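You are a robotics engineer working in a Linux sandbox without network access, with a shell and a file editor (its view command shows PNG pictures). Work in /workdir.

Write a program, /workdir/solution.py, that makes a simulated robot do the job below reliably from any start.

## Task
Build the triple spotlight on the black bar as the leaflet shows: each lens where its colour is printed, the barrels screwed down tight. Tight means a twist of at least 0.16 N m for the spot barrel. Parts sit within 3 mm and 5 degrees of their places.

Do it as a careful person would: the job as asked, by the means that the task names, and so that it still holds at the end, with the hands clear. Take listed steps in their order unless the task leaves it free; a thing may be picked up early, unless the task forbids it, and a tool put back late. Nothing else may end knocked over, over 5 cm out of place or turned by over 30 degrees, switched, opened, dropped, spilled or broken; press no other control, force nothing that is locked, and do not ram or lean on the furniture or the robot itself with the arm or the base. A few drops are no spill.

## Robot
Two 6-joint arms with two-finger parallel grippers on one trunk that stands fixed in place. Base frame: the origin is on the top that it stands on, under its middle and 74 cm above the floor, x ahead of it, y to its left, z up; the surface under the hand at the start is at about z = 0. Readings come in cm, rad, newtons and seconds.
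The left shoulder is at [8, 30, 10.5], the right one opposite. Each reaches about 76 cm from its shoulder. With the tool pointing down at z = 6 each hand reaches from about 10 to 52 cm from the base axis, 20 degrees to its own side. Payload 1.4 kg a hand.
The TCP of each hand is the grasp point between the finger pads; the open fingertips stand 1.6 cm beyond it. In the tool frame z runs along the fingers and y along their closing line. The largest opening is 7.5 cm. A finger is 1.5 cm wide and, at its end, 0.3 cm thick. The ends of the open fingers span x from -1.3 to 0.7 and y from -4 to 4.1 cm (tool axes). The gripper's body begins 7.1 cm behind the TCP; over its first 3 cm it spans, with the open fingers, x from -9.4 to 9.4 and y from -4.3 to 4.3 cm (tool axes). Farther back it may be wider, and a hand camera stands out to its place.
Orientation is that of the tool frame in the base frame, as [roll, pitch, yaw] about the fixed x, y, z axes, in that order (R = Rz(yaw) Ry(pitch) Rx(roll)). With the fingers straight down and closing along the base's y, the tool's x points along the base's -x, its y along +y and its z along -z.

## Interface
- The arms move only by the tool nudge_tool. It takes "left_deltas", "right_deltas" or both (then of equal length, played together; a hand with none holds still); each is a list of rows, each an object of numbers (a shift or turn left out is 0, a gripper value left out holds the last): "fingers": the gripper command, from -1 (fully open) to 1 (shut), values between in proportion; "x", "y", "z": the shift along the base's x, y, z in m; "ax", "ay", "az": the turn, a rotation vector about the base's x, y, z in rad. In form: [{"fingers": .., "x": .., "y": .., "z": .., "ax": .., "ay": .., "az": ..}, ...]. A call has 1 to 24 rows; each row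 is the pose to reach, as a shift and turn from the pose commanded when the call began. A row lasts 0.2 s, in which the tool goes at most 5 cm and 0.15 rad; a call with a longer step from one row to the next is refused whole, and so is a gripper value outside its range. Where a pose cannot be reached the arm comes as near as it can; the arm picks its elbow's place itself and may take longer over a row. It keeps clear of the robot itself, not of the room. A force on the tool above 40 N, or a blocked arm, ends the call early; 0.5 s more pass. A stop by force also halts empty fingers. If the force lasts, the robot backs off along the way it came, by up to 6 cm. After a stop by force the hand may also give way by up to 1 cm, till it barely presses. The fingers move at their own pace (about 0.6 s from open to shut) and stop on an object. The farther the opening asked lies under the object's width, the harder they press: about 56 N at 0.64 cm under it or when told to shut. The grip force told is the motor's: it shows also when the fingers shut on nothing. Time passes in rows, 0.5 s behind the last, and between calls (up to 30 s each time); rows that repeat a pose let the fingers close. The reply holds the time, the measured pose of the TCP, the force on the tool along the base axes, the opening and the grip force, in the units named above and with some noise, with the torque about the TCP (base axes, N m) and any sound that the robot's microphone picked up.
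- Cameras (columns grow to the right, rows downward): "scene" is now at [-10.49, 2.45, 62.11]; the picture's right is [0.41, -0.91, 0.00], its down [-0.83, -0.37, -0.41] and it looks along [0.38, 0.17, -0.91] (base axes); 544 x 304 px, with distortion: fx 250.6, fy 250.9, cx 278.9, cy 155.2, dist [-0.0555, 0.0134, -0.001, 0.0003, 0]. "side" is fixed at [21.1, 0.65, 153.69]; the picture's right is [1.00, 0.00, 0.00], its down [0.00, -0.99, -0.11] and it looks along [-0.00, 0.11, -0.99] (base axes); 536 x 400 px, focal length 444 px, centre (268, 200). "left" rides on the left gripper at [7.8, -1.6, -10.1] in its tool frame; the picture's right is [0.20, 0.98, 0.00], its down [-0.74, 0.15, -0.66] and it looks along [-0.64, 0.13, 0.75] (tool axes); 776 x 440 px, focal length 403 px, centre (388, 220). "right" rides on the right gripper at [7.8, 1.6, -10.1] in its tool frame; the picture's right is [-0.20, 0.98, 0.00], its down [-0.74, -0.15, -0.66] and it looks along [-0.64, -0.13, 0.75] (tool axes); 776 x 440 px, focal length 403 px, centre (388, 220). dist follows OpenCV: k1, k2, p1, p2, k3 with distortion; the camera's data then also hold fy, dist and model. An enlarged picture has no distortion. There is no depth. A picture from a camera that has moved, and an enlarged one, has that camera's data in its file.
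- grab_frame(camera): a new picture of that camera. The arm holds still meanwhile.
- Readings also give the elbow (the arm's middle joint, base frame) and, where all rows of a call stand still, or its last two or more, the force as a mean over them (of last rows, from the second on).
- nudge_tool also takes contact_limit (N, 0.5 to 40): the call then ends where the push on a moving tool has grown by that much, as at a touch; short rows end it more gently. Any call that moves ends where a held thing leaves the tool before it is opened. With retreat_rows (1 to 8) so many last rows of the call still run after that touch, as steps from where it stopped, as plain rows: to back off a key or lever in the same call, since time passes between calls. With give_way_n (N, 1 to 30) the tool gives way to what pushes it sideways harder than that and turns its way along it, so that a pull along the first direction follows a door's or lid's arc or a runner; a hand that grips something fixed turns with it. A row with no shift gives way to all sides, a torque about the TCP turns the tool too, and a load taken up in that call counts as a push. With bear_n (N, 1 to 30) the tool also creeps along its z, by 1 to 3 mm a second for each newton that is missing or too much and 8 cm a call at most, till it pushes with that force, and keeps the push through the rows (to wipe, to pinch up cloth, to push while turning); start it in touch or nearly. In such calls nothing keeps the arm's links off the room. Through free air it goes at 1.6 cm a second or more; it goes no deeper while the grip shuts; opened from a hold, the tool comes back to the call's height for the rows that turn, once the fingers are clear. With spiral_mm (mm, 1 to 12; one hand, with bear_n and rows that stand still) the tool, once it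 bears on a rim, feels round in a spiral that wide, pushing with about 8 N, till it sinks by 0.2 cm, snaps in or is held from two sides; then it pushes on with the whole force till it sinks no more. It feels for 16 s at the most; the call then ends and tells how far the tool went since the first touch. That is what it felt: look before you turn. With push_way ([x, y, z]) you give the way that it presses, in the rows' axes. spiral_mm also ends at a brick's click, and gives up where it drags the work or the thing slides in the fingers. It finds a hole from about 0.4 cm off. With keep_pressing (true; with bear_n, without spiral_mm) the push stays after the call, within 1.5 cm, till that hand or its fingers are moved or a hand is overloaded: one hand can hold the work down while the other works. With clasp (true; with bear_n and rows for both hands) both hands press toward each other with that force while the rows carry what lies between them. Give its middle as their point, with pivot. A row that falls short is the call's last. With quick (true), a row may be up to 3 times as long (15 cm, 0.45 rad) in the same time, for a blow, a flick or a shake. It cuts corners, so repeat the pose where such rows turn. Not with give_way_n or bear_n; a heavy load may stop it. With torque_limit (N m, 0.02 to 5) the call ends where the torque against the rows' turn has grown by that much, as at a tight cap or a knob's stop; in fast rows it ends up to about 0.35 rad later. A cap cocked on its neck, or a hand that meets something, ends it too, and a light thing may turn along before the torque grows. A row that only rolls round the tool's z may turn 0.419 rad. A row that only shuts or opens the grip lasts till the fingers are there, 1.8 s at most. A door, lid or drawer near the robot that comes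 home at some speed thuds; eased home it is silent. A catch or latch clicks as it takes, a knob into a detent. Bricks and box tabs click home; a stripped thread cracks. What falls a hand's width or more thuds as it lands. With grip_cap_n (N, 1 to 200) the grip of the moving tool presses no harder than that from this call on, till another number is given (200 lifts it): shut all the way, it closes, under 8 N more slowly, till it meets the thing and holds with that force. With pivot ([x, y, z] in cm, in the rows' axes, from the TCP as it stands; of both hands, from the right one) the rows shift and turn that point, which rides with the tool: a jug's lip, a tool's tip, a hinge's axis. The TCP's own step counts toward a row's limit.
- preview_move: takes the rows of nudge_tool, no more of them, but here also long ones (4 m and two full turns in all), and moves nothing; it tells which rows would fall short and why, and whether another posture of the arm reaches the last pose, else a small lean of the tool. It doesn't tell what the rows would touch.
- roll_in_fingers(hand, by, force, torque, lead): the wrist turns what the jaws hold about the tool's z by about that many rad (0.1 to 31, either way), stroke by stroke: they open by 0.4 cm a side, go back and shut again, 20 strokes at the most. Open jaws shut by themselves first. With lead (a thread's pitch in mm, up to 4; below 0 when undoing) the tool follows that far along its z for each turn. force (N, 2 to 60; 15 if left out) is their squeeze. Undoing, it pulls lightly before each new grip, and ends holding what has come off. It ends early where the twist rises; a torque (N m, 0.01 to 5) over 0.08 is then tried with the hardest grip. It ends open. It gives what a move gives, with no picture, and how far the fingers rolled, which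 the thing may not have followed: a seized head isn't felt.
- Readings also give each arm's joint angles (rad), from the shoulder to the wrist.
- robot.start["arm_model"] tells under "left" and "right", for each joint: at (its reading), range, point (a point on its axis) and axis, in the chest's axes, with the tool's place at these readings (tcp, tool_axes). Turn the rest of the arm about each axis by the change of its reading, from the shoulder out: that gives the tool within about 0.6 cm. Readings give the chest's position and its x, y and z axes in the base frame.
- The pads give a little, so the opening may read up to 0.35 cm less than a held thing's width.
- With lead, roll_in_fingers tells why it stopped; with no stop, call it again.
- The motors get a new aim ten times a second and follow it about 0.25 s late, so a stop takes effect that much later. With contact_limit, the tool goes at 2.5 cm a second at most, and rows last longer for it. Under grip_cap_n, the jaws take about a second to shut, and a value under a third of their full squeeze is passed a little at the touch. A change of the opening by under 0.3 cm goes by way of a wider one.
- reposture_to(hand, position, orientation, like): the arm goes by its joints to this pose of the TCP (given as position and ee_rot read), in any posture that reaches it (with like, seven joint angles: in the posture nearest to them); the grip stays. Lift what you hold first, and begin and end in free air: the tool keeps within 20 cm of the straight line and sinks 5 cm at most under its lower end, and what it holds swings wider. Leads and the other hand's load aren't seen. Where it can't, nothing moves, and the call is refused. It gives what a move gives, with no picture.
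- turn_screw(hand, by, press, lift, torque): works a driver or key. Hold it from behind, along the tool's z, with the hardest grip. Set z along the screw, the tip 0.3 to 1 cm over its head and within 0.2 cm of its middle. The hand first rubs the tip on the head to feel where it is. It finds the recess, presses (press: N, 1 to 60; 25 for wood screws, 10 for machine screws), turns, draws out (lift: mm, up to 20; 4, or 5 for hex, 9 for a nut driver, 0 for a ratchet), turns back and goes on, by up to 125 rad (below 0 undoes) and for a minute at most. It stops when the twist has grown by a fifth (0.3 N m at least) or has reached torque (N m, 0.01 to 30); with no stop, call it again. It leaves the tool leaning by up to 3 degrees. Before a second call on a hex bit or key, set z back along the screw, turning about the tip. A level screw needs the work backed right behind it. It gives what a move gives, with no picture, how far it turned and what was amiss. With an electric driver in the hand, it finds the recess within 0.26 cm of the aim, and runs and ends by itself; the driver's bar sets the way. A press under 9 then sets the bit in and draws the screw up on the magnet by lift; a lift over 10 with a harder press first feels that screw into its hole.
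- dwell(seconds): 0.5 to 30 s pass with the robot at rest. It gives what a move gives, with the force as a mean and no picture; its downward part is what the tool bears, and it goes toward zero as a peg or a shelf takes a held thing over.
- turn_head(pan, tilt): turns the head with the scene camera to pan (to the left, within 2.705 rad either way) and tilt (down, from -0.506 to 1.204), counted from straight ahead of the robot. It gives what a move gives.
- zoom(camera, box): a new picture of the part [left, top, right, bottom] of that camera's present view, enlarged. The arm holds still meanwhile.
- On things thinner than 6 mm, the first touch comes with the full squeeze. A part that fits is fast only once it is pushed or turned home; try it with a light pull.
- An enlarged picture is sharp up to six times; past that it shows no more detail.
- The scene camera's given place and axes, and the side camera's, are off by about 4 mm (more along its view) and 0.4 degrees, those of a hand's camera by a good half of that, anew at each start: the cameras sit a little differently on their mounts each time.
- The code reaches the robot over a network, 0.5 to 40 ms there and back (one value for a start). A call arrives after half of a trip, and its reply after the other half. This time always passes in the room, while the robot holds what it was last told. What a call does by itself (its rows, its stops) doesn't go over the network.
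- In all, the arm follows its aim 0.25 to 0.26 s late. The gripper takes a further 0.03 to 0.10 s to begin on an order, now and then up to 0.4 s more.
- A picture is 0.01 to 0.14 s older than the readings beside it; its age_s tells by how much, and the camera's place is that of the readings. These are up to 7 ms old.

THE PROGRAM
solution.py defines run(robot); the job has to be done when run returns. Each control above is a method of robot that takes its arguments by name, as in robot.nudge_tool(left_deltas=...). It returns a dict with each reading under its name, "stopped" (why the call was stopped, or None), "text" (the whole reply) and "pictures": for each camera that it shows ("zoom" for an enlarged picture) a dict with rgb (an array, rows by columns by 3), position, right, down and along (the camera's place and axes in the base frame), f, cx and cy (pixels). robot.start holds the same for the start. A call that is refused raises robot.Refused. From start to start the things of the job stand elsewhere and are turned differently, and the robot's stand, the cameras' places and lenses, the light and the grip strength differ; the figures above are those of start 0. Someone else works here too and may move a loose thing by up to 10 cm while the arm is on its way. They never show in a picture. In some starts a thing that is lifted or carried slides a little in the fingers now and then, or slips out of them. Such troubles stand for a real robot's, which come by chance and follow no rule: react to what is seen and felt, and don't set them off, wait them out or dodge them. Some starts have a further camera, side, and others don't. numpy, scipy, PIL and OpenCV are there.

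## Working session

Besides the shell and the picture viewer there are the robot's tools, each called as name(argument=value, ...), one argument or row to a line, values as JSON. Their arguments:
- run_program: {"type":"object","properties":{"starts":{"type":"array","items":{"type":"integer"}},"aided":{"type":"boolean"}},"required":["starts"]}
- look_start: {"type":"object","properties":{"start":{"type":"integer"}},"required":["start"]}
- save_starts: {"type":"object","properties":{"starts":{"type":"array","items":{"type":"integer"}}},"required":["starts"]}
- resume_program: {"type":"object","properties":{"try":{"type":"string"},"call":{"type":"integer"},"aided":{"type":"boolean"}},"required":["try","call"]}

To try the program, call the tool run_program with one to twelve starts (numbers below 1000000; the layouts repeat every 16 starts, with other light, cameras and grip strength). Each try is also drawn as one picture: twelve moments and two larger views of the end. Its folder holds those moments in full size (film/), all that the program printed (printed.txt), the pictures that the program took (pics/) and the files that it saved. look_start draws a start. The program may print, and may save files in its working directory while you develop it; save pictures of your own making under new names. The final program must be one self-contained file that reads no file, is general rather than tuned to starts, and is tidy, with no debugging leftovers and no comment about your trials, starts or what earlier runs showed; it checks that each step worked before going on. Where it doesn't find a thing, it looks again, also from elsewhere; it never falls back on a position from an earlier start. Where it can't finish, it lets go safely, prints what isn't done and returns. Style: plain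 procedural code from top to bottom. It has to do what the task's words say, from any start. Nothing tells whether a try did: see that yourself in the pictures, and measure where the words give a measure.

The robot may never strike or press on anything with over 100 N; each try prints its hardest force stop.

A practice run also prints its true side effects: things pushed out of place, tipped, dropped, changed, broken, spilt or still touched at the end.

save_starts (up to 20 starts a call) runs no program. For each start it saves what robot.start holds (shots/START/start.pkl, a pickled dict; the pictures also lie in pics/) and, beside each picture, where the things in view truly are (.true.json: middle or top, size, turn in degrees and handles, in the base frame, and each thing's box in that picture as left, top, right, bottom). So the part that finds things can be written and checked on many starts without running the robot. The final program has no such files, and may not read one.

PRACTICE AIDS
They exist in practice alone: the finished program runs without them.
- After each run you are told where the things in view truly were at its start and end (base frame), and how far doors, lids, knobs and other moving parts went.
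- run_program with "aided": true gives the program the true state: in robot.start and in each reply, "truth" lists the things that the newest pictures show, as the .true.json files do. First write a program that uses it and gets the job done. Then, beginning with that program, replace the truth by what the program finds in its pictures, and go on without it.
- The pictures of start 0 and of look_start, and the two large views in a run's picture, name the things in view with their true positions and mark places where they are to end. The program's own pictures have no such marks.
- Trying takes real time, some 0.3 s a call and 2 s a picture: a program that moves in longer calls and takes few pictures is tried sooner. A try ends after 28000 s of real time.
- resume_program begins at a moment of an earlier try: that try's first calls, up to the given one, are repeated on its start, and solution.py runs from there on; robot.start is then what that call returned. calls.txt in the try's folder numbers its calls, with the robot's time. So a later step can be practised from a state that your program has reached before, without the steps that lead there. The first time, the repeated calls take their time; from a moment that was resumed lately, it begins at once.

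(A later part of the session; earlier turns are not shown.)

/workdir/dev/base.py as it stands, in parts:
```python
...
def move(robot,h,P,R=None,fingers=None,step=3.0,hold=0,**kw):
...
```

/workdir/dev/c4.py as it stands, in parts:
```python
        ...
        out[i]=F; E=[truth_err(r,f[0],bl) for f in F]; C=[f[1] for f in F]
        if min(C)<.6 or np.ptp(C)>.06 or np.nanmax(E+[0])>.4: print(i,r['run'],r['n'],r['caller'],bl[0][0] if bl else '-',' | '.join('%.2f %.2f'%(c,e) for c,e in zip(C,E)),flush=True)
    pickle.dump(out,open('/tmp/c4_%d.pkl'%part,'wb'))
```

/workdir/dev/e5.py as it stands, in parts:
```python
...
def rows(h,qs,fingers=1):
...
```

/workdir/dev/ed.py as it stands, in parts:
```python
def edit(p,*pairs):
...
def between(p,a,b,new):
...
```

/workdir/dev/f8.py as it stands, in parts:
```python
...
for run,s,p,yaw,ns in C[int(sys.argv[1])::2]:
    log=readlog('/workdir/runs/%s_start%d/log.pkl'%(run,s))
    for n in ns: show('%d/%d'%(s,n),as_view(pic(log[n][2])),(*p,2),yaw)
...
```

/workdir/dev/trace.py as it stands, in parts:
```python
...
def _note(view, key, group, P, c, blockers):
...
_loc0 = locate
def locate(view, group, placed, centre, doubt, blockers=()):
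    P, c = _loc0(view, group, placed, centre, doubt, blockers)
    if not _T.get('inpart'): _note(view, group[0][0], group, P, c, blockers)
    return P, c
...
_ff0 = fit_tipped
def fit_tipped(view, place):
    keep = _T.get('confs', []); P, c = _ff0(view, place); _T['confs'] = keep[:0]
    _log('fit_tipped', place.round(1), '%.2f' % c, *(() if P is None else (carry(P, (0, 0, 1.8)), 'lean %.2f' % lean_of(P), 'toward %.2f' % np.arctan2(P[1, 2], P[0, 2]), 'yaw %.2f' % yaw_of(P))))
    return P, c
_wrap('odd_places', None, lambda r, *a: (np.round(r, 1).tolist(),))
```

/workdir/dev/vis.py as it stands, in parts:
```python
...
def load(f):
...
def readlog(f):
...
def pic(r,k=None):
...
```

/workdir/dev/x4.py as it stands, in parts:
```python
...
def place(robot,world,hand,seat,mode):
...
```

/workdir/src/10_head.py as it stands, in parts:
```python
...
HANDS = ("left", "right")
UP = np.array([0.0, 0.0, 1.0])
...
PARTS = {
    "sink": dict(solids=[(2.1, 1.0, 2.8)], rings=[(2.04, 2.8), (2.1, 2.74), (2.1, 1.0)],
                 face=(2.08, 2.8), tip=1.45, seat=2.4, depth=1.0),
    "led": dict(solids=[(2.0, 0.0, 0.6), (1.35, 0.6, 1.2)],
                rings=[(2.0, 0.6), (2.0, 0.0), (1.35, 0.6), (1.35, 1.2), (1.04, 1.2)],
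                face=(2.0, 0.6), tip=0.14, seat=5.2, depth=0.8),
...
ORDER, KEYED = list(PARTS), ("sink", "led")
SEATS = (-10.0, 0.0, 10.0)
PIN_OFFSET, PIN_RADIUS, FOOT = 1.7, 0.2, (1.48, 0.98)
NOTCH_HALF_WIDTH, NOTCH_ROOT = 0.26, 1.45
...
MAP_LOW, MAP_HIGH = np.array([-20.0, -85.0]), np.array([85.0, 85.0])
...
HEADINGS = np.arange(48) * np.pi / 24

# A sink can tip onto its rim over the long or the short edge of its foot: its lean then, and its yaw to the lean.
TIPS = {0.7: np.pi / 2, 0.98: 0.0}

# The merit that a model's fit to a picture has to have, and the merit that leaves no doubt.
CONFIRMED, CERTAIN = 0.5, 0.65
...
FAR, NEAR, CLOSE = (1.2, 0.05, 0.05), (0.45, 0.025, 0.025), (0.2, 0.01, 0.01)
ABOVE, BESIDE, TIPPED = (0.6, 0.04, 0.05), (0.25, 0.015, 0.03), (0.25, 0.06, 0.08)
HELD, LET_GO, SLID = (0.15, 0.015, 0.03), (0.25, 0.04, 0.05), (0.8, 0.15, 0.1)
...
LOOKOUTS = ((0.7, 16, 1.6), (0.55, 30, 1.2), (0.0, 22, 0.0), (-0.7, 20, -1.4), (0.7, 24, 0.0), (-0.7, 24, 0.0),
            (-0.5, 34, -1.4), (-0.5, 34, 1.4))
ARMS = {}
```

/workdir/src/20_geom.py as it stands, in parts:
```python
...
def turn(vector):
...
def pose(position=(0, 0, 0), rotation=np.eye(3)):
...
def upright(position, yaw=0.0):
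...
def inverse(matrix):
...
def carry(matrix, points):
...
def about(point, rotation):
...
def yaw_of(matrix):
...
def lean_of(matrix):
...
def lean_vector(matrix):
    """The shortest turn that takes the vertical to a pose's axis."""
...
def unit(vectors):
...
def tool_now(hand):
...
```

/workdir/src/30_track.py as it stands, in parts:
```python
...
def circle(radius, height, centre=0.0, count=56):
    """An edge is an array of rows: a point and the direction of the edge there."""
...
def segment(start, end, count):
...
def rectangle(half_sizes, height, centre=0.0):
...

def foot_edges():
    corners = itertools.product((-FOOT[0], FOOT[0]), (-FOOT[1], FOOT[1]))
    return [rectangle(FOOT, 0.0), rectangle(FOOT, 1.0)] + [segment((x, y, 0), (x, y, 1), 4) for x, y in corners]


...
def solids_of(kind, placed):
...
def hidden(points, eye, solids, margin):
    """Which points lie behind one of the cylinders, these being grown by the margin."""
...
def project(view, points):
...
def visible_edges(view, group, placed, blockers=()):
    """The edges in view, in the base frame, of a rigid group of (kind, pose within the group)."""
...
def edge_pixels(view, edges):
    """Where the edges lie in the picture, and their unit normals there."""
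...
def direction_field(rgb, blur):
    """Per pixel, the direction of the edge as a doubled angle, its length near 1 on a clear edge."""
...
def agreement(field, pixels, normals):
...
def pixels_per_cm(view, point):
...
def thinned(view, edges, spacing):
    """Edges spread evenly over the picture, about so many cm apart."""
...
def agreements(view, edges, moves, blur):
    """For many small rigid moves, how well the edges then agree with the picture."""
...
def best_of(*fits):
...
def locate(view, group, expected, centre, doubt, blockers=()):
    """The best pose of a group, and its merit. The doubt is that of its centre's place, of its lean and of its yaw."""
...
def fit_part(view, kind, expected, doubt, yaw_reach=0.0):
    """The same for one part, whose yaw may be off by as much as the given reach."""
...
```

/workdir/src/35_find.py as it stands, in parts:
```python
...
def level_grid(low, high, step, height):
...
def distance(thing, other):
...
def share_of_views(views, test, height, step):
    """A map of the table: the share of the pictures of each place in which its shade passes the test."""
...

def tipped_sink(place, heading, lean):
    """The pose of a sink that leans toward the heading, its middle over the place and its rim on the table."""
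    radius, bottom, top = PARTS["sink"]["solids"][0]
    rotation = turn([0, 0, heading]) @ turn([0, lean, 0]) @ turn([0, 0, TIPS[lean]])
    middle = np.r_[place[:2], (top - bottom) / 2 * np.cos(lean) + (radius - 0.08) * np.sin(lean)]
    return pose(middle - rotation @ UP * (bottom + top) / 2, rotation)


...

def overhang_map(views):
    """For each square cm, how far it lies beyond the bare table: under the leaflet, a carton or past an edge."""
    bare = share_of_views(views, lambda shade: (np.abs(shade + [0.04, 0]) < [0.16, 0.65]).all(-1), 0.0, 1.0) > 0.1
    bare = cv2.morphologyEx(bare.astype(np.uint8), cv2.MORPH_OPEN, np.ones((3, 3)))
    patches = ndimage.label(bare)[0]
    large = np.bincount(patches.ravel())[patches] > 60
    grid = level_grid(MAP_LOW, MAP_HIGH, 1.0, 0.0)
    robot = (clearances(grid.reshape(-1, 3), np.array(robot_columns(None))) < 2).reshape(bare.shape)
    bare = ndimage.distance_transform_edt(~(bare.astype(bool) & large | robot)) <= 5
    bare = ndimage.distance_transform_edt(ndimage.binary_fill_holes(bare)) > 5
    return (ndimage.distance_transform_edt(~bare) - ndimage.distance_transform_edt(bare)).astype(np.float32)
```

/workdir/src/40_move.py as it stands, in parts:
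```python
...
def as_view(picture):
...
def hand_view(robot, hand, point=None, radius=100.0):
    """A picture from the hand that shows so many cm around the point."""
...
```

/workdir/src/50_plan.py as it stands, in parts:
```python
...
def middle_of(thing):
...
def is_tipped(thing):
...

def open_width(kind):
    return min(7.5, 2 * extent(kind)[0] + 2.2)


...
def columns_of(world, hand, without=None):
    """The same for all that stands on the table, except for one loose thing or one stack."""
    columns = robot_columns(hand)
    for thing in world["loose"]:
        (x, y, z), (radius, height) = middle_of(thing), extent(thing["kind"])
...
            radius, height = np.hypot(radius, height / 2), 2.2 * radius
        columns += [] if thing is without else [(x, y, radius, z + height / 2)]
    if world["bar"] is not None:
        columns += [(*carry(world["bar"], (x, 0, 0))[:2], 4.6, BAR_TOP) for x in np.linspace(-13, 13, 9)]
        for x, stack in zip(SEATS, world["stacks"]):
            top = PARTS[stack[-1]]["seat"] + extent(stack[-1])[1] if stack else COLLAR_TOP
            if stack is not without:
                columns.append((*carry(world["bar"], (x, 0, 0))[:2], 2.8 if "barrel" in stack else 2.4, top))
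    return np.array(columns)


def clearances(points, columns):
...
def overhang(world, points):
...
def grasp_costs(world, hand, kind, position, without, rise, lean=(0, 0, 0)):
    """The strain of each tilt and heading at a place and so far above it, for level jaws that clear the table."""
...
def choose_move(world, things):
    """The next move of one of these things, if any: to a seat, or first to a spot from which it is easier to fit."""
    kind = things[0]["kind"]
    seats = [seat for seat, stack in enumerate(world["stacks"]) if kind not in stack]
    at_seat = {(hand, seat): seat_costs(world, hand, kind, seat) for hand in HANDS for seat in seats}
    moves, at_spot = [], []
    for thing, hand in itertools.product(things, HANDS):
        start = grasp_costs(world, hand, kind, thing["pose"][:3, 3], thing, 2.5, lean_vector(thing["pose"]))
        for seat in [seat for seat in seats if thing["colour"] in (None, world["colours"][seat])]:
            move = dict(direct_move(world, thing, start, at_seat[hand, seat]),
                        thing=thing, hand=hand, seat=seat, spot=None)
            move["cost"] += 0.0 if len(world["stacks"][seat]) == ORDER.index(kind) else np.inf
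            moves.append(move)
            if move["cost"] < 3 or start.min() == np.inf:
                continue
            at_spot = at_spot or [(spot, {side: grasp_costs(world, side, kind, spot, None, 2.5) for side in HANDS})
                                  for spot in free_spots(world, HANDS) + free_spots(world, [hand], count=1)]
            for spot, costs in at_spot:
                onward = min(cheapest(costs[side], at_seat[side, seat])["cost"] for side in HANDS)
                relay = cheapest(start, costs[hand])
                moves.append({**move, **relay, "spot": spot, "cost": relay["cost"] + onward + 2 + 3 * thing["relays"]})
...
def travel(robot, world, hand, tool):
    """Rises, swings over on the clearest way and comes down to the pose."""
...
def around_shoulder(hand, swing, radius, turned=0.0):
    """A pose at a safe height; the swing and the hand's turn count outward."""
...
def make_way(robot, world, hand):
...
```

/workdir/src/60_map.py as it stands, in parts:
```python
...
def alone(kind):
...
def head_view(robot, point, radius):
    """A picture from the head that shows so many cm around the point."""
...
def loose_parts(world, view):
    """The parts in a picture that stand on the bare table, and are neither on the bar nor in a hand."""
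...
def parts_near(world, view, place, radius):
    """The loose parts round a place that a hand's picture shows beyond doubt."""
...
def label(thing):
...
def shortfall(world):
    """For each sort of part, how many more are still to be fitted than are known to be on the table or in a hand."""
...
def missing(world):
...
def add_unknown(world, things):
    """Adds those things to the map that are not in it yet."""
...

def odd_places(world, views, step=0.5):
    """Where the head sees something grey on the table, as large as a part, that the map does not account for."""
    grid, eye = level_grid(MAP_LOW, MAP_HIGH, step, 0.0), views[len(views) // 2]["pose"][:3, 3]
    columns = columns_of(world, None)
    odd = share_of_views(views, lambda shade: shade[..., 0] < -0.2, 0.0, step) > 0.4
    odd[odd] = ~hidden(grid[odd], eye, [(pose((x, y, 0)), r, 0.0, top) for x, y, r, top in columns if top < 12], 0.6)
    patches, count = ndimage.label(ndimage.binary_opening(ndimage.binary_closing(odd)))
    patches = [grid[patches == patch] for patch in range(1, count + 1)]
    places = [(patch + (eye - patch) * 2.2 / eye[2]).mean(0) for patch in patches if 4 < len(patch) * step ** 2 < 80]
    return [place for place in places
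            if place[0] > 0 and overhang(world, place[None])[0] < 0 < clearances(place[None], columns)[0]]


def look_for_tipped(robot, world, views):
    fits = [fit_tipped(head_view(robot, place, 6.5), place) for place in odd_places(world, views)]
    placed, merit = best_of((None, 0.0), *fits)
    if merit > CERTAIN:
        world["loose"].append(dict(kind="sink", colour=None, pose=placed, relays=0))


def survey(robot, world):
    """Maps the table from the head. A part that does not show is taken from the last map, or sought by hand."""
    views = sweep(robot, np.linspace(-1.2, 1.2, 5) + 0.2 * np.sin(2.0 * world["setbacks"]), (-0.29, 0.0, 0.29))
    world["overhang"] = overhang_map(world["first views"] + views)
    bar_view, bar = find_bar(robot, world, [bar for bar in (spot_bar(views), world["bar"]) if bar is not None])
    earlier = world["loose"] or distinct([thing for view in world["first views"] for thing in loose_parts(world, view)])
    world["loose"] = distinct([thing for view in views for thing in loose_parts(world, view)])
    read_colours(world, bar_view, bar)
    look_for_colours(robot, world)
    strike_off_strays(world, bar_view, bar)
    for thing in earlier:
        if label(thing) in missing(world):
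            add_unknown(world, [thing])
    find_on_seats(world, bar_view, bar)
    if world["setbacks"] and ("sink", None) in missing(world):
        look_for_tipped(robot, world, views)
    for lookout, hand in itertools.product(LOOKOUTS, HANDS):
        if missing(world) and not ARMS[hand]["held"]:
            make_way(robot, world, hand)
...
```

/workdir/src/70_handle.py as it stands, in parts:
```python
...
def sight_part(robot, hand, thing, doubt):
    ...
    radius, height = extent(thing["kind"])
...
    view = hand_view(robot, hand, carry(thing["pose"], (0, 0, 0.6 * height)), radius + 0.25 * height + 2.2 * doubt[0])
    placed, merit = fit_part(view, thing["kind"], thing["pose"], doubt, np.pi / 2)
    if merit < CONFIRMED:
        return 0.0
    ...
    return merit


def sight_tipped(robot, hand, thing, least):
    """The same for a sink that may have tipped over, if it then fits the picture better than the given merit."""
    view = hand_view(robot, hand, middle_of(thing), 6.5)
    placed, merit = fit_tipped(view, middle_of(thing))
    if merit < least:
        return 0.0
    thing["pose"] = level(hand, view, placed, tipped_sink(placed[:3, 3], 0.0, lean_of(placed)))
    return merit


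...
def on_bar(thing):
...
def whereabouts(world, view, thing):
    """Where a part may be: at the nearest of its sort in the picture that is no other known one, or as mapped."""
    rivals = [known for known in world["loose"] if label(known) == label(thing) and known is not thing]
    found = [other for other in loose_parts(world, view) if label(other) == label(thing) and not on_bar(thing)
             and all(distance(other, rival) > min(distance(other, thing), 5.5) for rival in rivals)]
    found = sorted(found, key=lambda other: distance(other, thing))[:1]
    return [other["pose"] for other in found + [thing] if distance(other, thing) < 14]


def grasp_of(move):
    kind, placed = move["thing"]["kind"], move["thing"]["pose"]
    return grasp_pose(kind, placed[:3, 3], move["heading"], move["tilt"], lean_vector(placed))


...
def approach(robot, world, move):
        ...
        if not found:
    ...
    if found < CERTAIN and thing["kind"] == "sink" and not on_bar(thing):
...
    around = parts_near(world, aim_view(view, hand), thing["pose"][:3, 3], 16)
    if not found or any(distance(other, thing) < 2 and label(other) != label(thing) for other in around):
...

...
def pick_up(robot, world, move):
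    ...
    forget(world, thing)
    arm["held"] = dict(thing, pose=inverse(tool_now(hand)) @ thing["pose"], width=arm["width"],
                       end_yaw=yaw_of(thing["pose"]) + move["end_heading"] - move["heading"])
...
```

View /tmp/t.png

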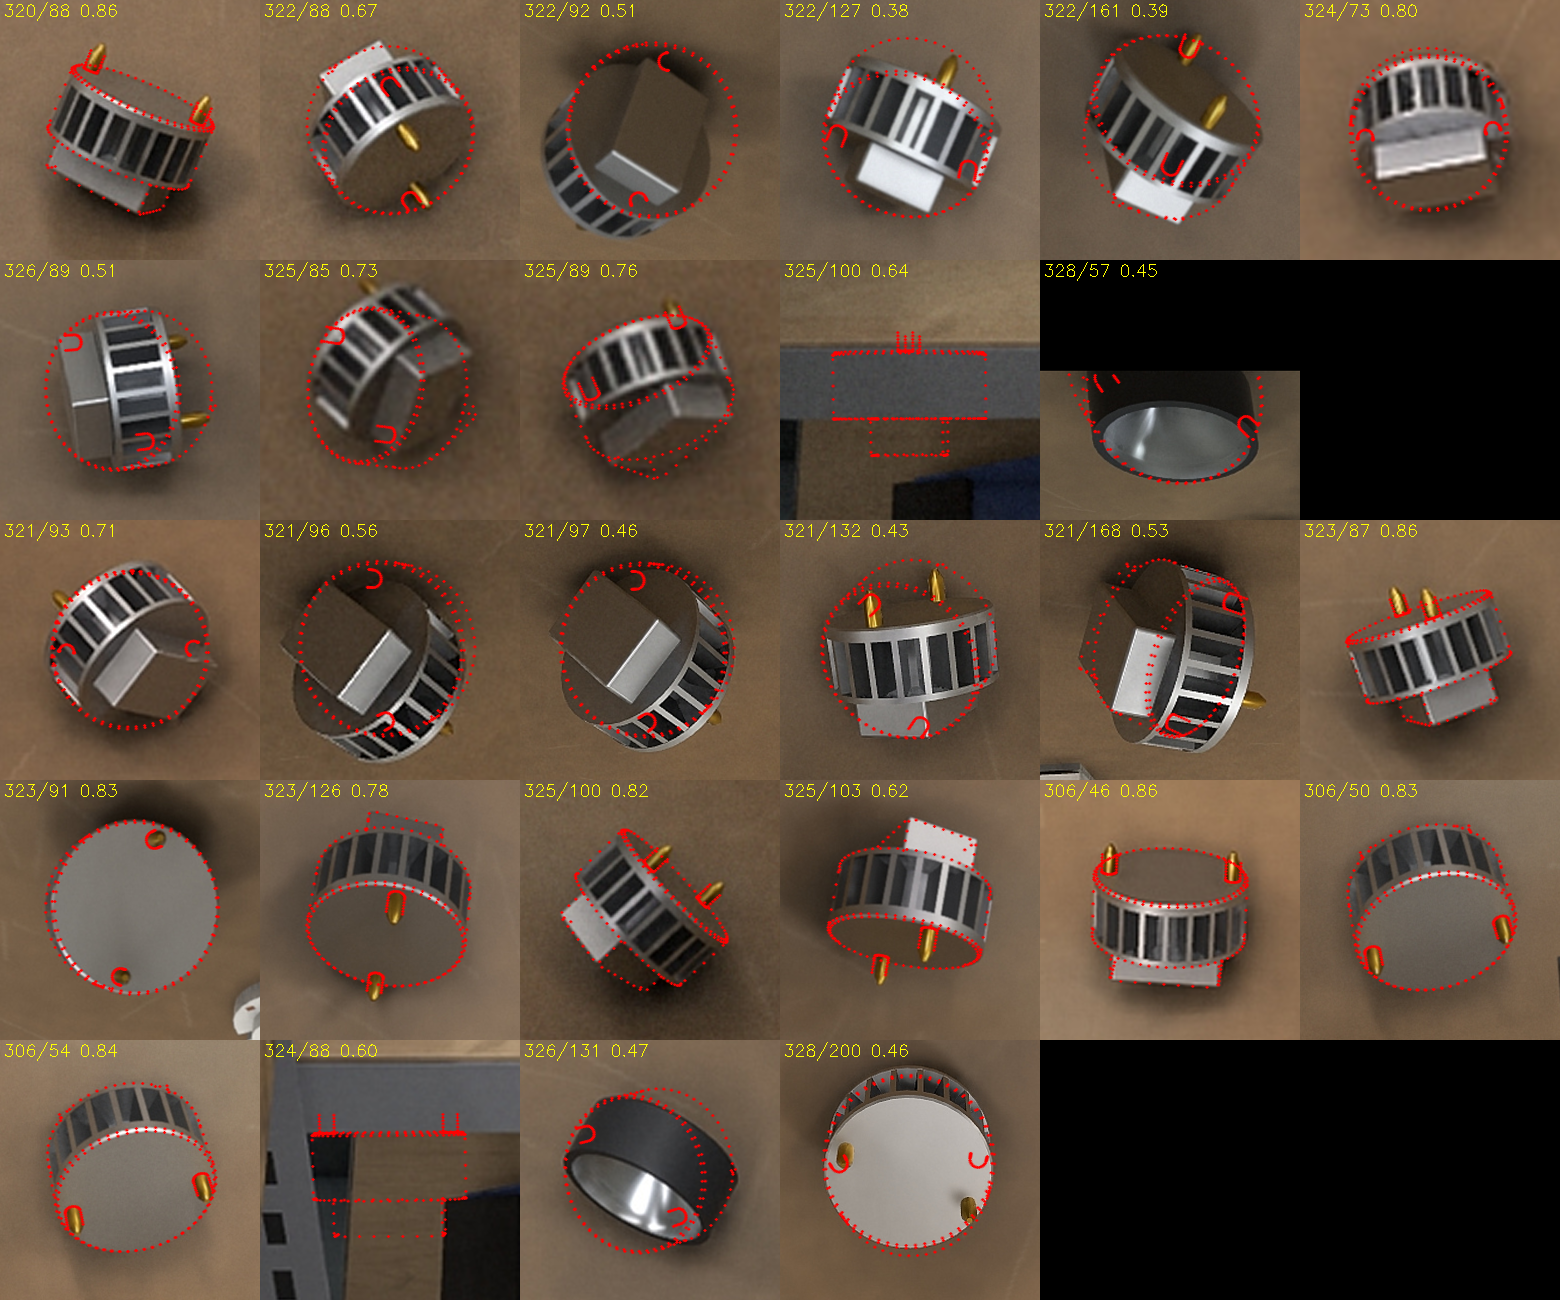

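```bash
cd /workdir/dev; python3 - <<'E'
from ed import *
edit('src/10_head.py',
('''# A sink can tip onto its rim over the long or the short edge of its foot: its lean then, and its yaw to the lean.
TIPS = {0.7: np.pi / 2, 0.98: 0.0}
''','''# How a sink can rest when it has tipped over, as its lean and its yaw to the lean: on its rim and the long
# or the short edge of its foot, or on its side. A hand can undo only so much of the lean.
RESTS = [(0.7, np.pi / 2), (0.98, 0.0)] + [(np.pi / 2, yaw) for yaw in np.arange(8) * np.pi / 8]
MOST_LEAN = 1.25
'''),("(0.25, 0.06, 0.08)","(0.25, 0.08, 0.08)"))
between('src/35_find.py','def tipped_sink(','def overhang_map(','''def tipped_sink(place, heading, lean, yaw):
    """The pose of a sink that leans toward the heading, its middle over the place and its rim on the table."""
    radius, bottom, top = PARTS["sink"]["solids"][0]
    rotation = turn([0, 0, heading]) @ turn([0, lean, 0]) @ turn([0, 0, yaw])
    middle = np.r_[place[:2], (top - bottom) / 2 * np.cos(lean) + (radius - 0.05) * np.sin(lean)]
    return pose(middle - rotation @ UP * (bottom + top) / 2, rotation)


def fit_tipped(view, place):
    """The best pose of a sink that has tipped over near a place, its merit, and how it would then rest."""
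    shifts = np.array([pose(shift) for shift in level_grid((-3, -3), (3.1, 3.1), 0.2, 0.0).reshape(-1, 3)])
    options = []
    for rest, heading in itertools.product(RESTS, HEADINGS[::2]):
        guess = tipped_sink(place, heading, *rest)
        edges = visible_edges(view, alone("sink") + alone("foot"), guess)
        if len(edges) > 20:
            scores = agreements(view, thinned(view, edges, 0.2), shifts, 0.1)
            options.append((shifts[scores.argmax()] @ guess, scores.max()))
    guesses = [guess for guess, _ in sorted(options, key=lambda option: -option[1])[:20]]
    return best_of((None, 0.0, None), *[(*locate_tipped(view, guess), guess) for guess in guesses])


def locate_tipped(view, expected, doubt=TIPPED):
    return locate(view, alone("sink") + alone("foot"), expected, carry(expected, (0, 0, 1.8)), doubt)


''')
edit('src/30_track.py',('''    return [rectangle(FOOT, 0.0), rectangle(FOOT, 1.0)] + [segment((x, y, 0), (x, y, 1), 4) for x, y in corners]
''','''    edges = [segment((x, y, 0), (x, y, 1), 4) for x, y in corners]
    return edges + [rectangle(FOOT, 0.0), rectangle(FOOT, 1.0), circle(2.1, 1.18), circle(2.1, 2.6)]
'''))
E
(python3 f8.py 0 > /tmp/o0 2>&1 &  python3 f8.py 1 > /tmp/o1 2>&1; wait); cat /tmp/o0 /tmp/o1; python3 -c "
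import cv2,numpy as np
cv2.imwrite('/tmp/t.png',np.vstack([cv2.imread('/tmp/t%d.png'%i) for i in (0,1)]))"
```

```text
320/88 0.79 [ 4.38 55.16  1.91] lean 0.72 (0.70) toward 42 yaw 132 -48 19.2s
322/88 0.72 [28.27 14.65  2.07] lean 1.58 (1.57) toward -130 yaw -39 -38 18.3s
322/92 0.57 [28.5  12.96  2.01] lean 1.61 (1.57) toward -125 yaw 8 -38 25.1s
322/127 0.64 [28.67 13.63  2.24] lean 1.55 (1.57) toward -126 yaw -46 -38 27.2s
322/161 0.65 [28.44 13.13  2.24] lean 1.54 (1.57) toward -126 yaw -46 -38 27.9s
324/73 0.78 [28.09 10.57  2.04] lean 1.58 (1.57) toward 17 yaw 107 107 13.7s
326/89 0.73 [17.97  3.74  1.98] lean 1.57 (1.57) toward -73 yaw -159 -163 14.1s
325/85 0.82 [22.36 14.81  2.11] lean 1.55 (1.57) toward 57 yaw 145 0 14.4s
325/89 0.79 [22.46 14.65  2.03] lean 1.56 (1.57) toward 57 yaw 147 0 22.1s
325/100 0.60 [-12.43 -56.66   2.19] lean 0.88 (0.98) toward -90 yaw -88 false 34.0s
328/57 0.41 [29.92 12.72  1.92] lean 0.68 (0.70) toward -167 yaw -77 false 28.0s
321/93 0.83 [38.18 17.3   2.01] lean 1.58 (1.57) toward 53 yaw 143 144 17.5s
321/96 0.75 [40.27 16.75  2.02] lean 1.59 (1.57) toward 48 yaw 137 144 29.5s
321/97 0.61 [39.92 16.98  2.13] lean 1.55 (1.57) toward 56 yaw 147 144 26.8s
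321/132 0.66 [38.53 16.19  2.49] lean 1.56 (1.57) toward 52 yaw 142 144 29.8s
321/168 0.56 [40.68 16.43  2.12] lean 1.53 (1.57) toward 58 yaw 150 144 24.4s
323/87 0.77 [22.52 17.92  2.25] lean 0.97 (0.98) toward 52 yaw 51 52 16.5s
323/91 0.79 [22.31 17.06  2.08] lean 0.98 (0.98) toward 51 yaw 49 52 32.1s
323/126 0.71 [21.98 17.07  2.11] lean 0.97 (0.98) toward 52 yaw 50 52 47.3s
325/100 0.76 [26.28 34.33  2.19] lean 0.97 (0.98) toward -15 yaw -15 -15 19.1s
325/103 0.57 [26.47 35.29  2.38] lean 1.00 (0.98) toward -20 yaw -15 -15 22.2s
306/46 0.87 [21.28 -4.49  1.83] lean 0.71 (0.70) toward -11 yaw 77 0 13.8s
306/50 0.76 [22.06 -4.26  1.81] lean 0.69 (0.70) toward -12 yaw 78 0 23.1s
306/54 0.76 [22.08 -4.27  1.78] lean 0.69 (0.70) toward -12 yaw 79 0 26.5s
324/88 0.53 [-12.55 -56.41   2.23] lean 0.88 (0.98) toward -90 yaw -93 false 16.1s
326/131 0.57 [17.09  6.77  2.03] lean 1.53 (1.57) toward 165 yaw -98 false 14.3s
328/200 0.60 [38.57 26.22  1.63] lean 0.53 (0.70) toward -159 yaw -76 upright 26.1s
```

View /tmp/t.png

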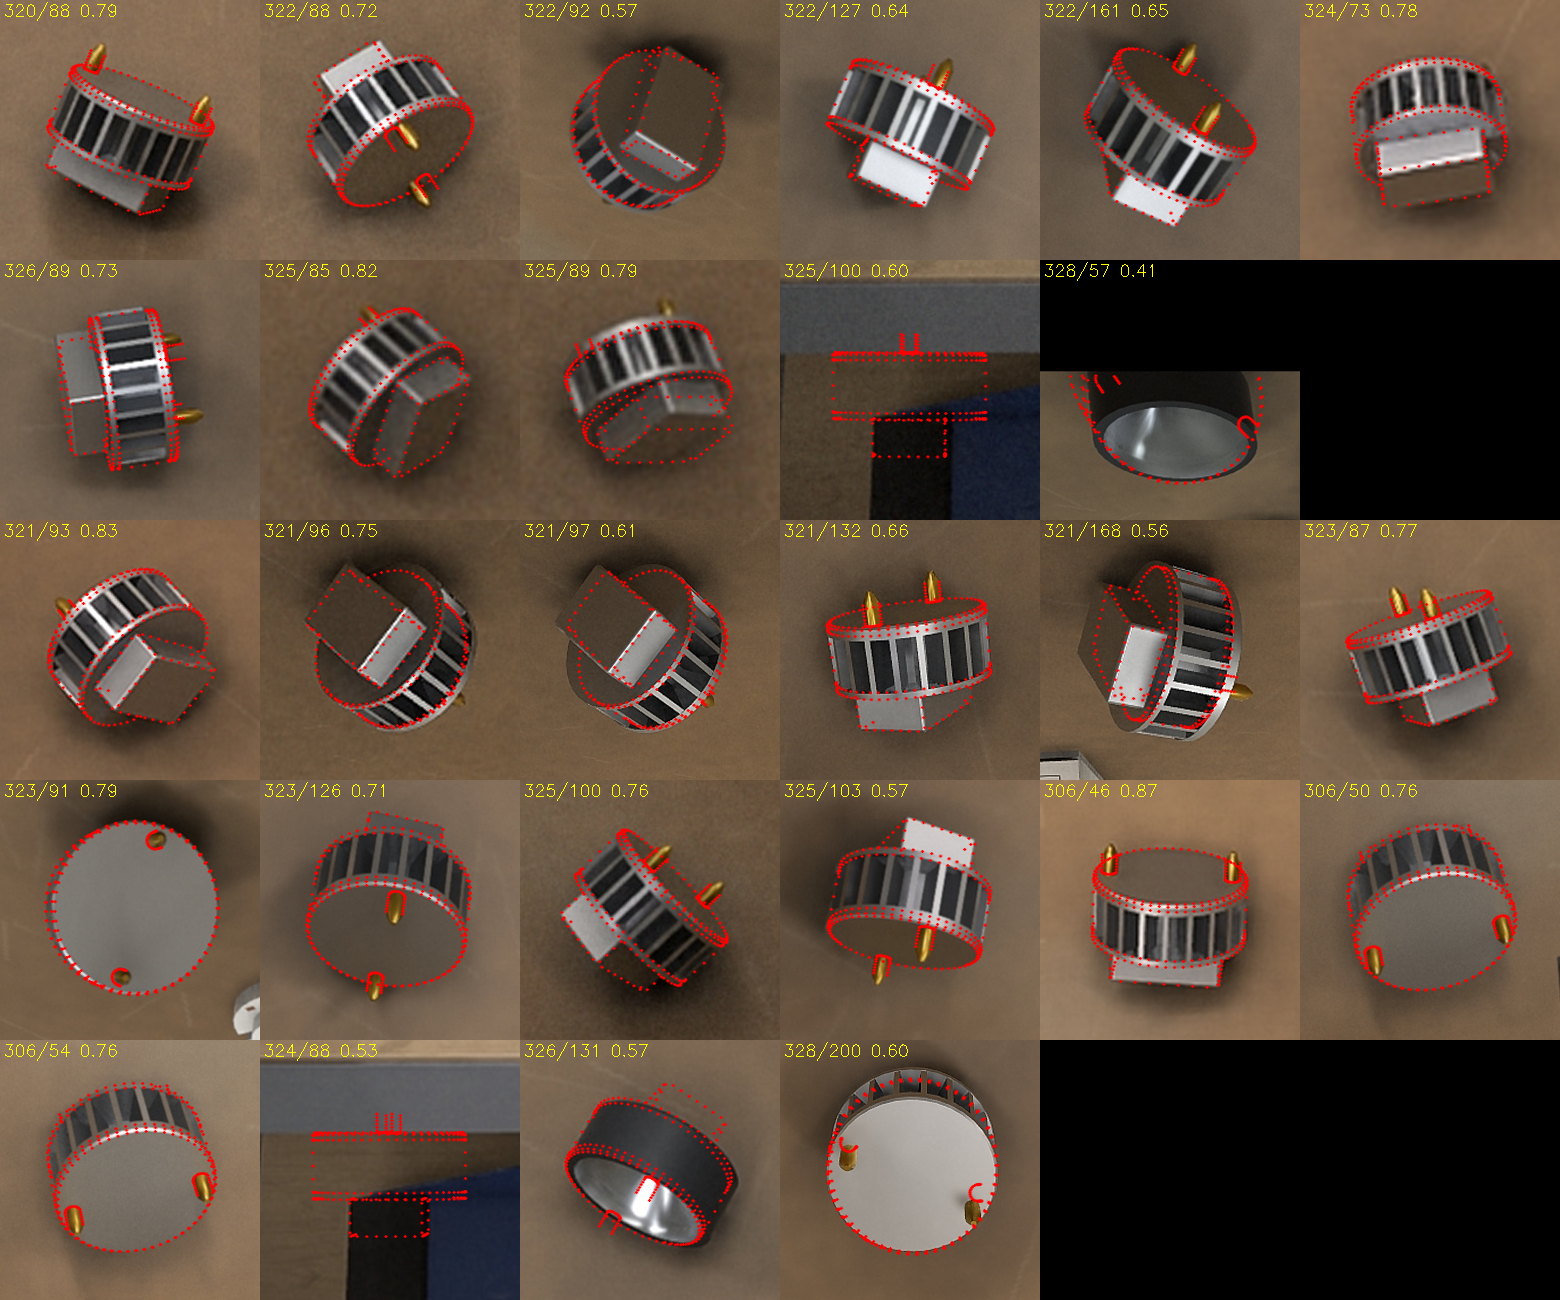

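```bash
cd /workdir/dev; cat > f9.py <<'E'
from off import *
import sys
C=[('038',322,92,(28.5,12.96),-125,1.57,1.57),('038',322,127,(28.67,13.63),-126,1.57,1.57),('038',322,161,(28.44,13.13),-126,1.57,1.57),('038',321,97,(40.2,16.8),52,1.57,1.57),('038',321,132,(38.5,16.2),52,1.57,1.57),('038',321,168,(40.7,16.4),55,1.57,1.57),
('038',323,126,(22,17.07),52,.98,0),('038',325,103,(26.5,35.3),-18,.98,0),('035',306,50,(22.06,-4.26),-12,.7,1.57)]
import pickle,os
if not os.path.exists('/tmp/f9.pkl'):
    out=[]
    for run,s,n,p,h,lean,yaw in C:
        v=as_view(pic(readlog('/workdir/runs/%s_start%d/log.pkl'%(run,s))[n][2]))
        fits=[locate_tipped(v,tipped_sink(np.array(p),np.radians(h),lean,y),(0.6,0.08,0.08)) for y in ((np.arange(8)*np.pi/8) if lean>1.5 else (yaw,yaw))]
        T,m=best_of(*fits); T,m=locate_tipped(v,T,(0.25,0.08,0.08)); print(s,n,m,carry(T,(0,0,1.8)),lean_of(T),flush=True); out.append((v,T))
    pickle.dump(out,open('/tmp/f9.pkl','wb'))
out=pickle.load(open('/tmp/f9.pkl','rb'))
def score(rows):
    r=[]
    for v,T in out:
        e=np.c_[carry(T,rows[:,:3]),rows[:,3:]@T[:3,:3].T]
        e=e[~hidden(e[:,:3],v['pose'][:3,3],solids_of('sink',T)+solids_of('foot',T)[:0],-0.04)]
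        if len(e)>4:
            px,nn=edge_pixels(v,e); r.append(agreement(v.setdefault('fld',direction_field(v['rgb'],1.0)) if 'fld' not in v else v['fld'],px[None],nn)[0])
    return np.mean(r)
for z in np.r_[np.arange(0.9,1.5,0.04),np.arange(2.3,2.9,0.04)]: print('%.2f %.2f'%(z,score(circle(2.1,z))),end=' | ')
ims=[]
for v,T in out:
    im=v['rgb'][:,:,::-1].copy(); c=project(v,carry(T,(0,0,1.8))); r=3.2*pixels_per_cm(v,T[:3,3]); k=200/r
    A=np.array([[k,0,200-k*c[0]],[0,k,200-k*c[1]]]); im=cv2.warpAffine(im,A,(400,400),flags=cv2.INTER_CUBIC)
    for q in project(v,visible_edges(v,alone('sink')+alone('foot'),T)[:,:3]): cv2.circle(im,tuple(((A@np.r_[q-.5,1])*16).astype(int).tolist()),14,(0,0,255),-1,cv2.LINE_AA,4)
    ims.append(im)
cv2.imwrite('/tmp/t.png',np.vstack([np.hstack(ims[i:i+4]) for i in (0,4)]))
E
python3 f9.py
```

```text
322 92 0.7790640998119085 [28.61 13.51  2.44] 1.5387780155655997
322 127 0.7186461270937586 [28.68 13.63  2.31] 1.5521099860998082
322 161 0.7055505885447056 [28.44 13.09  2.33] 1.543684406521395
321 97 0.8359104434513399 [38.74 16.52  2.84] 1.5629275849366226
321 132 0.7337943274735577 [38.51 16.24  2.63] 1.564944162202414
321 168 0.7472197850106826 [38.79 16.66  3.05] 1.5414570777693228
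323 126 0.7168443394200308 [21.98 17.07  2.1 ] 0.9718519573037567
325 103 0.6739241382887962 [26.33 35.16  2.77] 1.011072133664916
306 50 0.7583603580331899 [22.07 -4.26  1.78] 0.6862111020928026
0.90 0.16 | 0.94 0.30 | 0.98 0.44 | 1.02 0.45 | 1.06 0.32 | 1.10 0.34 | 1.14 0.48 | 1.18 0.39 | 1.22 0.18 | 1.26 0.01 | 1.30 -0.06 | 1.34 -0.09 | 1.38 -0.10 | 1.42 -0.11 | 1.46 -0.11 | 2.30 -0.08 | 2.34 -0.06 | 2.38 -0.01 | 2.42 0.15 | 2.46 0.37 | 2.50 0.47 | 2.54 0.33 | 2.58 0.12 | 2.62 0.12 | 2.66 0.24 | 2.70 0.47 | 2.74 0.55 | 2.78 0.46 | 2.82 0.33 | 2.86 0.19 | 2.90 0.11 | 
```

View /tmp/t.png

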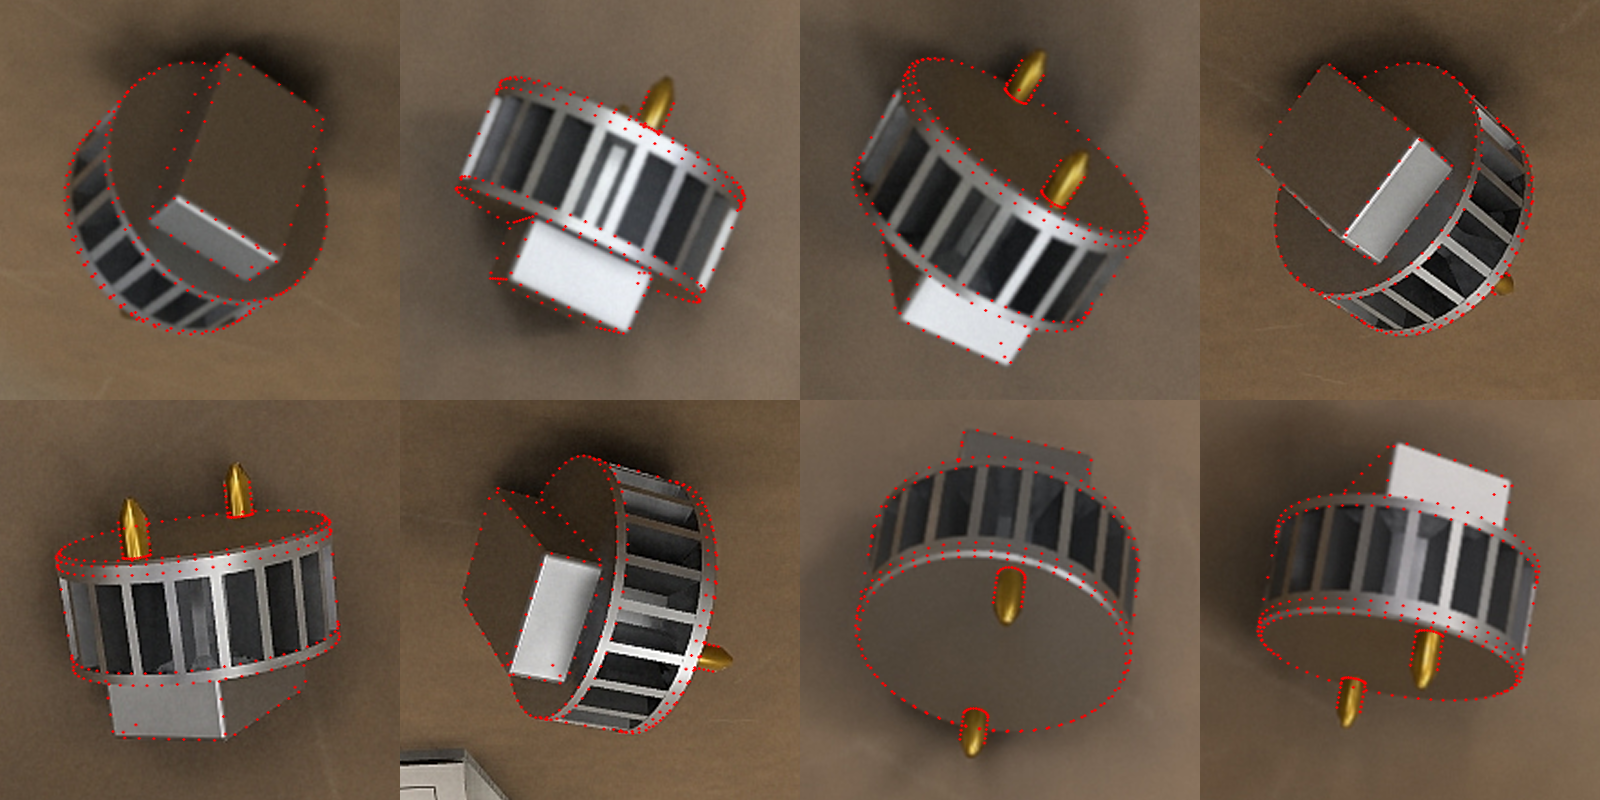

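```bash
cd /workdir/dev; python3 - <<'E'
from ed import *
edit('src/10_head.py',("(0.25, 0.08, 0.08)","(0.5, 0.08, 0.08)"),("(1.48, 0.98)","(1.5, 1.0)"))
edit('src/30_track.py',("circle(2.1, 1.18), circle(2.1, 2.6)","circle(2.1, 1.15), circle(2.1, 2.5)"),
('''def foot_edges():
''','''def foot_edges():
    """The further edges that a sink shows when it has tipped over: its foot, and the ends of its fins."""
'''))
between('src/35_find.py','def fit_tipped(','def overhang_map(','''def locate_tipped(view, expected, doubt=TIPPED):
    return locate(view, alone("sink") + alone("foot"), expected, carry(expected, (0, 0, 1.8)), doubt)


def find_tipped(view, place):
    """The best pose of a sink that has tipped over near a place, its merit, and the pose of rest that it is like."""
    shifts = np.array([pose(shift) for shift in level_grid((-3, -3), (3.1, 3.1), 0.2, 0.0).reshape(-1, 3)])
    options = []
    for rest, heading in itertools.product(RESTS, HEADINGS[::2]):
        guess = tipped_sink(place, heading, *rest)
        edges = visible_edges(view, alone("sink") + alone("foot"), guess)
        if len(edges) > 20:
            scores = agreements(view, thinned(view, edges, 0.2), shifts, 0.1)
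            options.append((shifts[scores.argmax()] @ guess, scores.max()))
    guesses = [guess for guess, _ in sorted(options, key=lambda option: -option[1])[:16]]
    return best_of((None, 0.0, None), *[(*locate_tipped(view, guess), guess) for guess in guesses])


''')
edit('src/50_plan.py',
('''def open_width(kind):''','''def as_grasped(thing):
    """A part's pose for the grasp. A sink on its side is set down still leaning a little, and drops upright."""
    excess = max(0.0, lean_of(thing["pose"]) - MOST_LEAN)
    return about(middle_of(thing), turn(-excess * unit(lean_vector(thing["pose"])))) @ thing["pose"]


def open_width(kind):'''),
('''        start = grasp_costs(world, hand, kind, thing["pose"][:3, 3], thing, 2.5, lean_vector(thing["pose"]))
''','''        start = grasp_costs(world, hand, kind, as_grasped(thing)[:3, 3], thing, 2.5, lean_vector(as_grasped(thing)))
'''),
('''            move["cost"] += 0.0 if len(world["stacks"][seat]) == ORDER.index(kind) else np.inf
''','''            if len(world["stacks"][seat]) != ORDER.index(kind) or lean_of(thing["pose"]) > MOST_LEAN:
                move["cost"] = np.inf
'''))
between('src/60_map.py','def odd_places(','def survey(','''def odd_places(world, views, step=0.5):
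    """Where the pictures show something grey on the table, as large as a part, that the map does not account for."""
    grid, eye = level_grid(MAP_LOW, MAP_HIGH, step, 0.0), views[len(views) // 2]["pose"][:3, 3]
    columns = columns_of(world, None)
    odd = share_of_views(views, lambda shade: shade[..., 0] < -0.2, 0.0, step) > 0.4
    odd[odd] = ~hidden(grid[odd], eye, [(pose((x, y, 0)), r, 0.0, top) for x, y, r, top in columns if top < 12], 0.6)
    patches, count = ndimage.label(ndimage.binary_opening(ndimage.binary_closing(odd)))
    patches = [grid[patches == patch] for patch in range(1, count + 1)]
    places = [(patch + (eye - patch) * 2.2 / eye[2]).mean(0) for patch in patches if 4 < len(patch) * step ** 2 < 80]
    return [place for place in places
            if place[0] > 0 and overhang(world, place[None])[0] < 0 < clearances(place[None], columns)[0]]


def sink_is_lost(world):
    return world["setbacks"] > 0 and ("sink", None) in missing(world)


def add_tipped(world, sightings):
    """Puts a tipped sink on the map if one of these pictures, each with a place in it, shows one."""
    placed, merit, _ = best_of((None, 0.0, None), *[find_tipped(view, place) for view, place in sightings])
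    if merit > CERTAIN:
        sink = dict(kind="sink", colour=None, pose=placed, relays=0)
        world["loose"] = [thing for thing in world["loose"] if distance(thing, sink) > 3.5] + [sink]


def look_out(robot, world, hand, lookout):
    make_way(robot, world, hand)
    travel(robot, world, hand, around_shoulder(hand, *lookout))
    view, here = hand_view(robot, hand), tool_now(hand)[:3, 3]
    add_unknown(world, parts_near(world, view, here, 35))
    if sink_is_lost(world):
        places = [place for place in odd_places(world, [view]) if np.linalg.norm(place[:2] - here[:2]) < 20]
        add_tipped(world, [(hand_view(robot, hand, place, 6.5), place) for place in places])


''')
between('src/60_map.py','    if world["setbacks"] and ("sink", None) in missing(world):\n        look_for_tipped',None,'''    if sink_is_lost(world):
        surplus = [middle_of(thing) for thing in world["loose"] if shortfall(world)[label(thing)] < 0]
        add_tipped(world, [(head_view(robot, place, 6.5), place) for place in odd_places(world, views) + surplus])
    for lookout, hand in itertools.product(LOOKOUTS, HANDS):
        if missing(world) and not ARMS[hand]["held"]:
            look_out(robot, world, hand, lookout)


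''')
edit('src/70_handle.py',
('''    doubt = np.maximum(doubt, TIPPED) if is_tipped(thing) else doubt
''',''),
('''    placed, merit = fit_part(view, thing["kind"], thing["pose"], doubt, np.pi / 2)
    if merit < CONFIRMED:''','''    if is_tipped(thing):
        placed, merit = locate_tipped(view, thing["pose"], np.maximum(doubt, TIPPED))
    else:
        placed, merit = fit_part(view, thing["kind"], thing["pose"], doubt, np.pi / 2)
    if merit < CONFIRMED:'''),
('''    placed, merit = fit_tipped(view, middle_of(thing))''','''    placed, merit, rest = find_tipped(view, middle_of(thing))'''),
('''tipped_sink(placed[:3, 3], 0.0, lean_of(placed))''','rest'),
('''    rivals = [known for known in world["loose"] if label(known) == label(thing) and known is not thing]
    found = [other for other in loose_parts(world, view) if label(other) == label(thing) and not on_bar(thing)
             and all(distance(other, rival) > min(distance(other, thing), 5.5) for rival in rivals)]
''','''    rivals = [(known, 5.5 if label(known) == label(thing) else 2.5) for known in world["loose"] if known is not thing]
    found = [other for other in loose_parts(world, view) if label(other) == label(thing) and not on_bar(thing)
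             and all(distance(other, rival) > min(distance(other, thing), margin) for rival, margin in rivals)]
'''),
('''move["thing"]["kind"], move["thing"]["pose"]
''','''move["thing"]["kind"], as_grasped(move["thing"])
'''),
('''pose=inverse(tool_now(hand)) @ thing["pose"], width''','''pose=inverse(tool_now(hand)) @ as_grasped(thing), width'''),
('''        found = sight_tipped(robot, hand, thing, max(CERTAIN, found + 0.1)) or found
''','''        found = sight_tipped(robot, hand, thing, CONFIRMED if is_tipped(thing) else max(CERTAIN, found + 0.1)) or found
'''))
s=open('/workdir/dev/trace.py').read()
s=s.replace('fit_tipped','find_tipped').replace("P, c = _ff0(view, place);","P, c, G = _ff0(view, place); P is not None and _note(view, 'tipped', alone('sink') + alone('foot'), P, c, ());").replace("'yaw %.2f' % yaw_of(P))))\n    return P, c","'yaw %.2f' % yaw_of(P))))\n    return P, c, G")
s=s.replace("def locate(view, group, placed, centre, doubt, blockers=()):\n    P, c = _loc0(view, group, placed, centre, doubt, blockers)\n","def locate(view, group, placed, centre, doubt, blockers=()):\n    P, c = _loc0(view, group, placed, centre, doubt, blockers)\n")
open('/workdir/dev/trace.py','w').write(s)
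E
sed -i 's/fit_tipped/find_tipped/' f8.py; tail -12 trace.py; tail -5 ../src/60_map.py | cat -A | cut -c1-80; (python3 f8.py 0 > /tmp/o0 2>&1 &  python3 f8.py 1 > /tmp/o1 2>&1; wait); cat /tmp/o0 /tmp/o1
```

```text
_run0 = run
def run(robot):
    robot = _Log(robot); _T['robot'] = robot
    try: _run0(robot)
    except Exception: _log(_tb.format_exc()); raise
    finally: _flush(); _log('end t=%.0f real=%.0f' % (_T['simt'], _time.time() - _T['t0']))
_ff0 = find_tipped
def find_tipped(view, place):
    keep = _T.get('confs', []); P, c, G = _ff0(view, place); P is not None and _note(view, 'tipped', alone('sink') + alone('foot'), P, c, ()); _T['confs'] = keep[:0]
    _log('find_tipped', place.round(1), '%.2f' % c, *(() if P is None else (carry(P, (0, 0, 1.8)), 'lean %.2f' % lean_of(P), 'toward %.2f' % np.arctan2(P[1, 2], P[0, 2]), 'yaw %.2f' % yaw_of(P))))
    return P, c, G
_wrap('odd_places', None, lambda r, *a: (np.round(r, 1).tolist(),))
    for lookout, hand in itertools.product(LOOKOUTS, HANDS):$
        if missing(world) and not ARMS[hand]["held"]:$
            look_out(robot, world, hand, lookout)$
$
$
320/88 0.86 [ 4.45 55.36  1.68] lean 0.71 (0.70) toward 42 yaw 132 -48 25.3s
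322/88 0.78 [28.3  14.65  1.99] lean 1.58 (1.57) toward -130 yaw -32 -38 18.3s
322/92 0.75 [28.6  13.43  2.38] lean 1.54 (1.57) toward -126 yaw -45 -38 58.1s
322/127 0.66 [28.67 13.62  2.23] lean 1.55 (1.57) toward -126 yaw -37 -38 42.2s
322/161 0.68 [28.44 13.11  2.27] lean 1.54 (1.57) toward -126 yaw -45 -38 30.7s
324/73 0.79 [28.12 10.48  2.  ] lean 1.59 (1.57) toward 15 yaw 105 107 12.6s
326/89 0.84 [18.1   3.77  1.95] lean 1.56 (1.57) toward -73 yaw -153 -163 18.0s
325/85 0.83 [22.36 14.8   2.11] lean 1.55 (1.57) toward 57 yaw 144 0 15.5s
325/89 0.82 [22.55 14.86  2.1 ] lean 1.54 (1.57) toward 57 yaw 143 0 17.7s
325/100 0.53 [-12.41 -56.62   2.17] lean 0.92 (0.98) toward -90 yaw -87 false 20.4s
328/57 0.43 [30.49 13.15  1.54] lean 0.67 (0.70) toward -135 yaw -43 false 25.9s
321/93 0.93 [38.23 17.34  1.94] lean 1.57 (1.57) toward 54 yaw 144 144 20.5s
321/96 0.76 [39.82 16.7   2.08] lean 1.62 (1.57) toward 49 yaw 136 144 30.2s
321/97 0.81 [38.88 16.56  2.75] lean 1.57 (1.57) toward 52 yaw 143 144 56.9s
321/132 0.78 [38.52 16.21  2.55] lean 1.56 (1.57) toward 52 yaw 142 144 42.7s
321/168 0.65 [40.07 16.67  2.59] lean 1.50 (1.57) toward 57 yaw 151 144 32.3s
323/87 0.86 [22.64 17.97  2.03] lean 0.97 (0.98) toward 52 yaw 50 52 15.1s
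323/91 0.79 [22.29 17.02  2.06] lean 0.99 (0.98) toward 50 yaw 49 52 24.7s
323/126 0.79 [21.98 17.07  2.04] lean 0.97 (0.98) toward 52 yaw 50 52 38.6s
325/100 0.84 [26.35 34.38  2.08] lean 0.97 (0.98) toward -16 yaw -16 -15 19.9s
325/103 0.73 [26.43 35.24  2.51] lean 1.01 (0.98) toward -20 yaw -16 -15 32.7s
306/46 0.85 [21.37 -4.5   1.65] lean 0.71 (0.70) toward -11 yaw 77 0 19.0s
306/50 0.85 [22.08 -4.25  1.72] lean 0.68 (0.70) toward -12 yaw 78 0 29.6s
306/54 0.83 [22.09 -4.27  1.71] lean 0.68 (0.70) toward -12 yaw 79 0 27.8s
324/88 0.53 [-12.63 -56.51   2.12] lean 0.88 (0.98) toward -90 yaw -88 false 18.0s
326/131 0.57 [17.1   6.7   2.14] lean 1.58 (1.57) toward 165 yaw 66 false 17.5s
328/200 0.58 [38.58 26.25  1.52] lean 0.58 (0.70) toward -160 yaw -61 upright 39.4s
```

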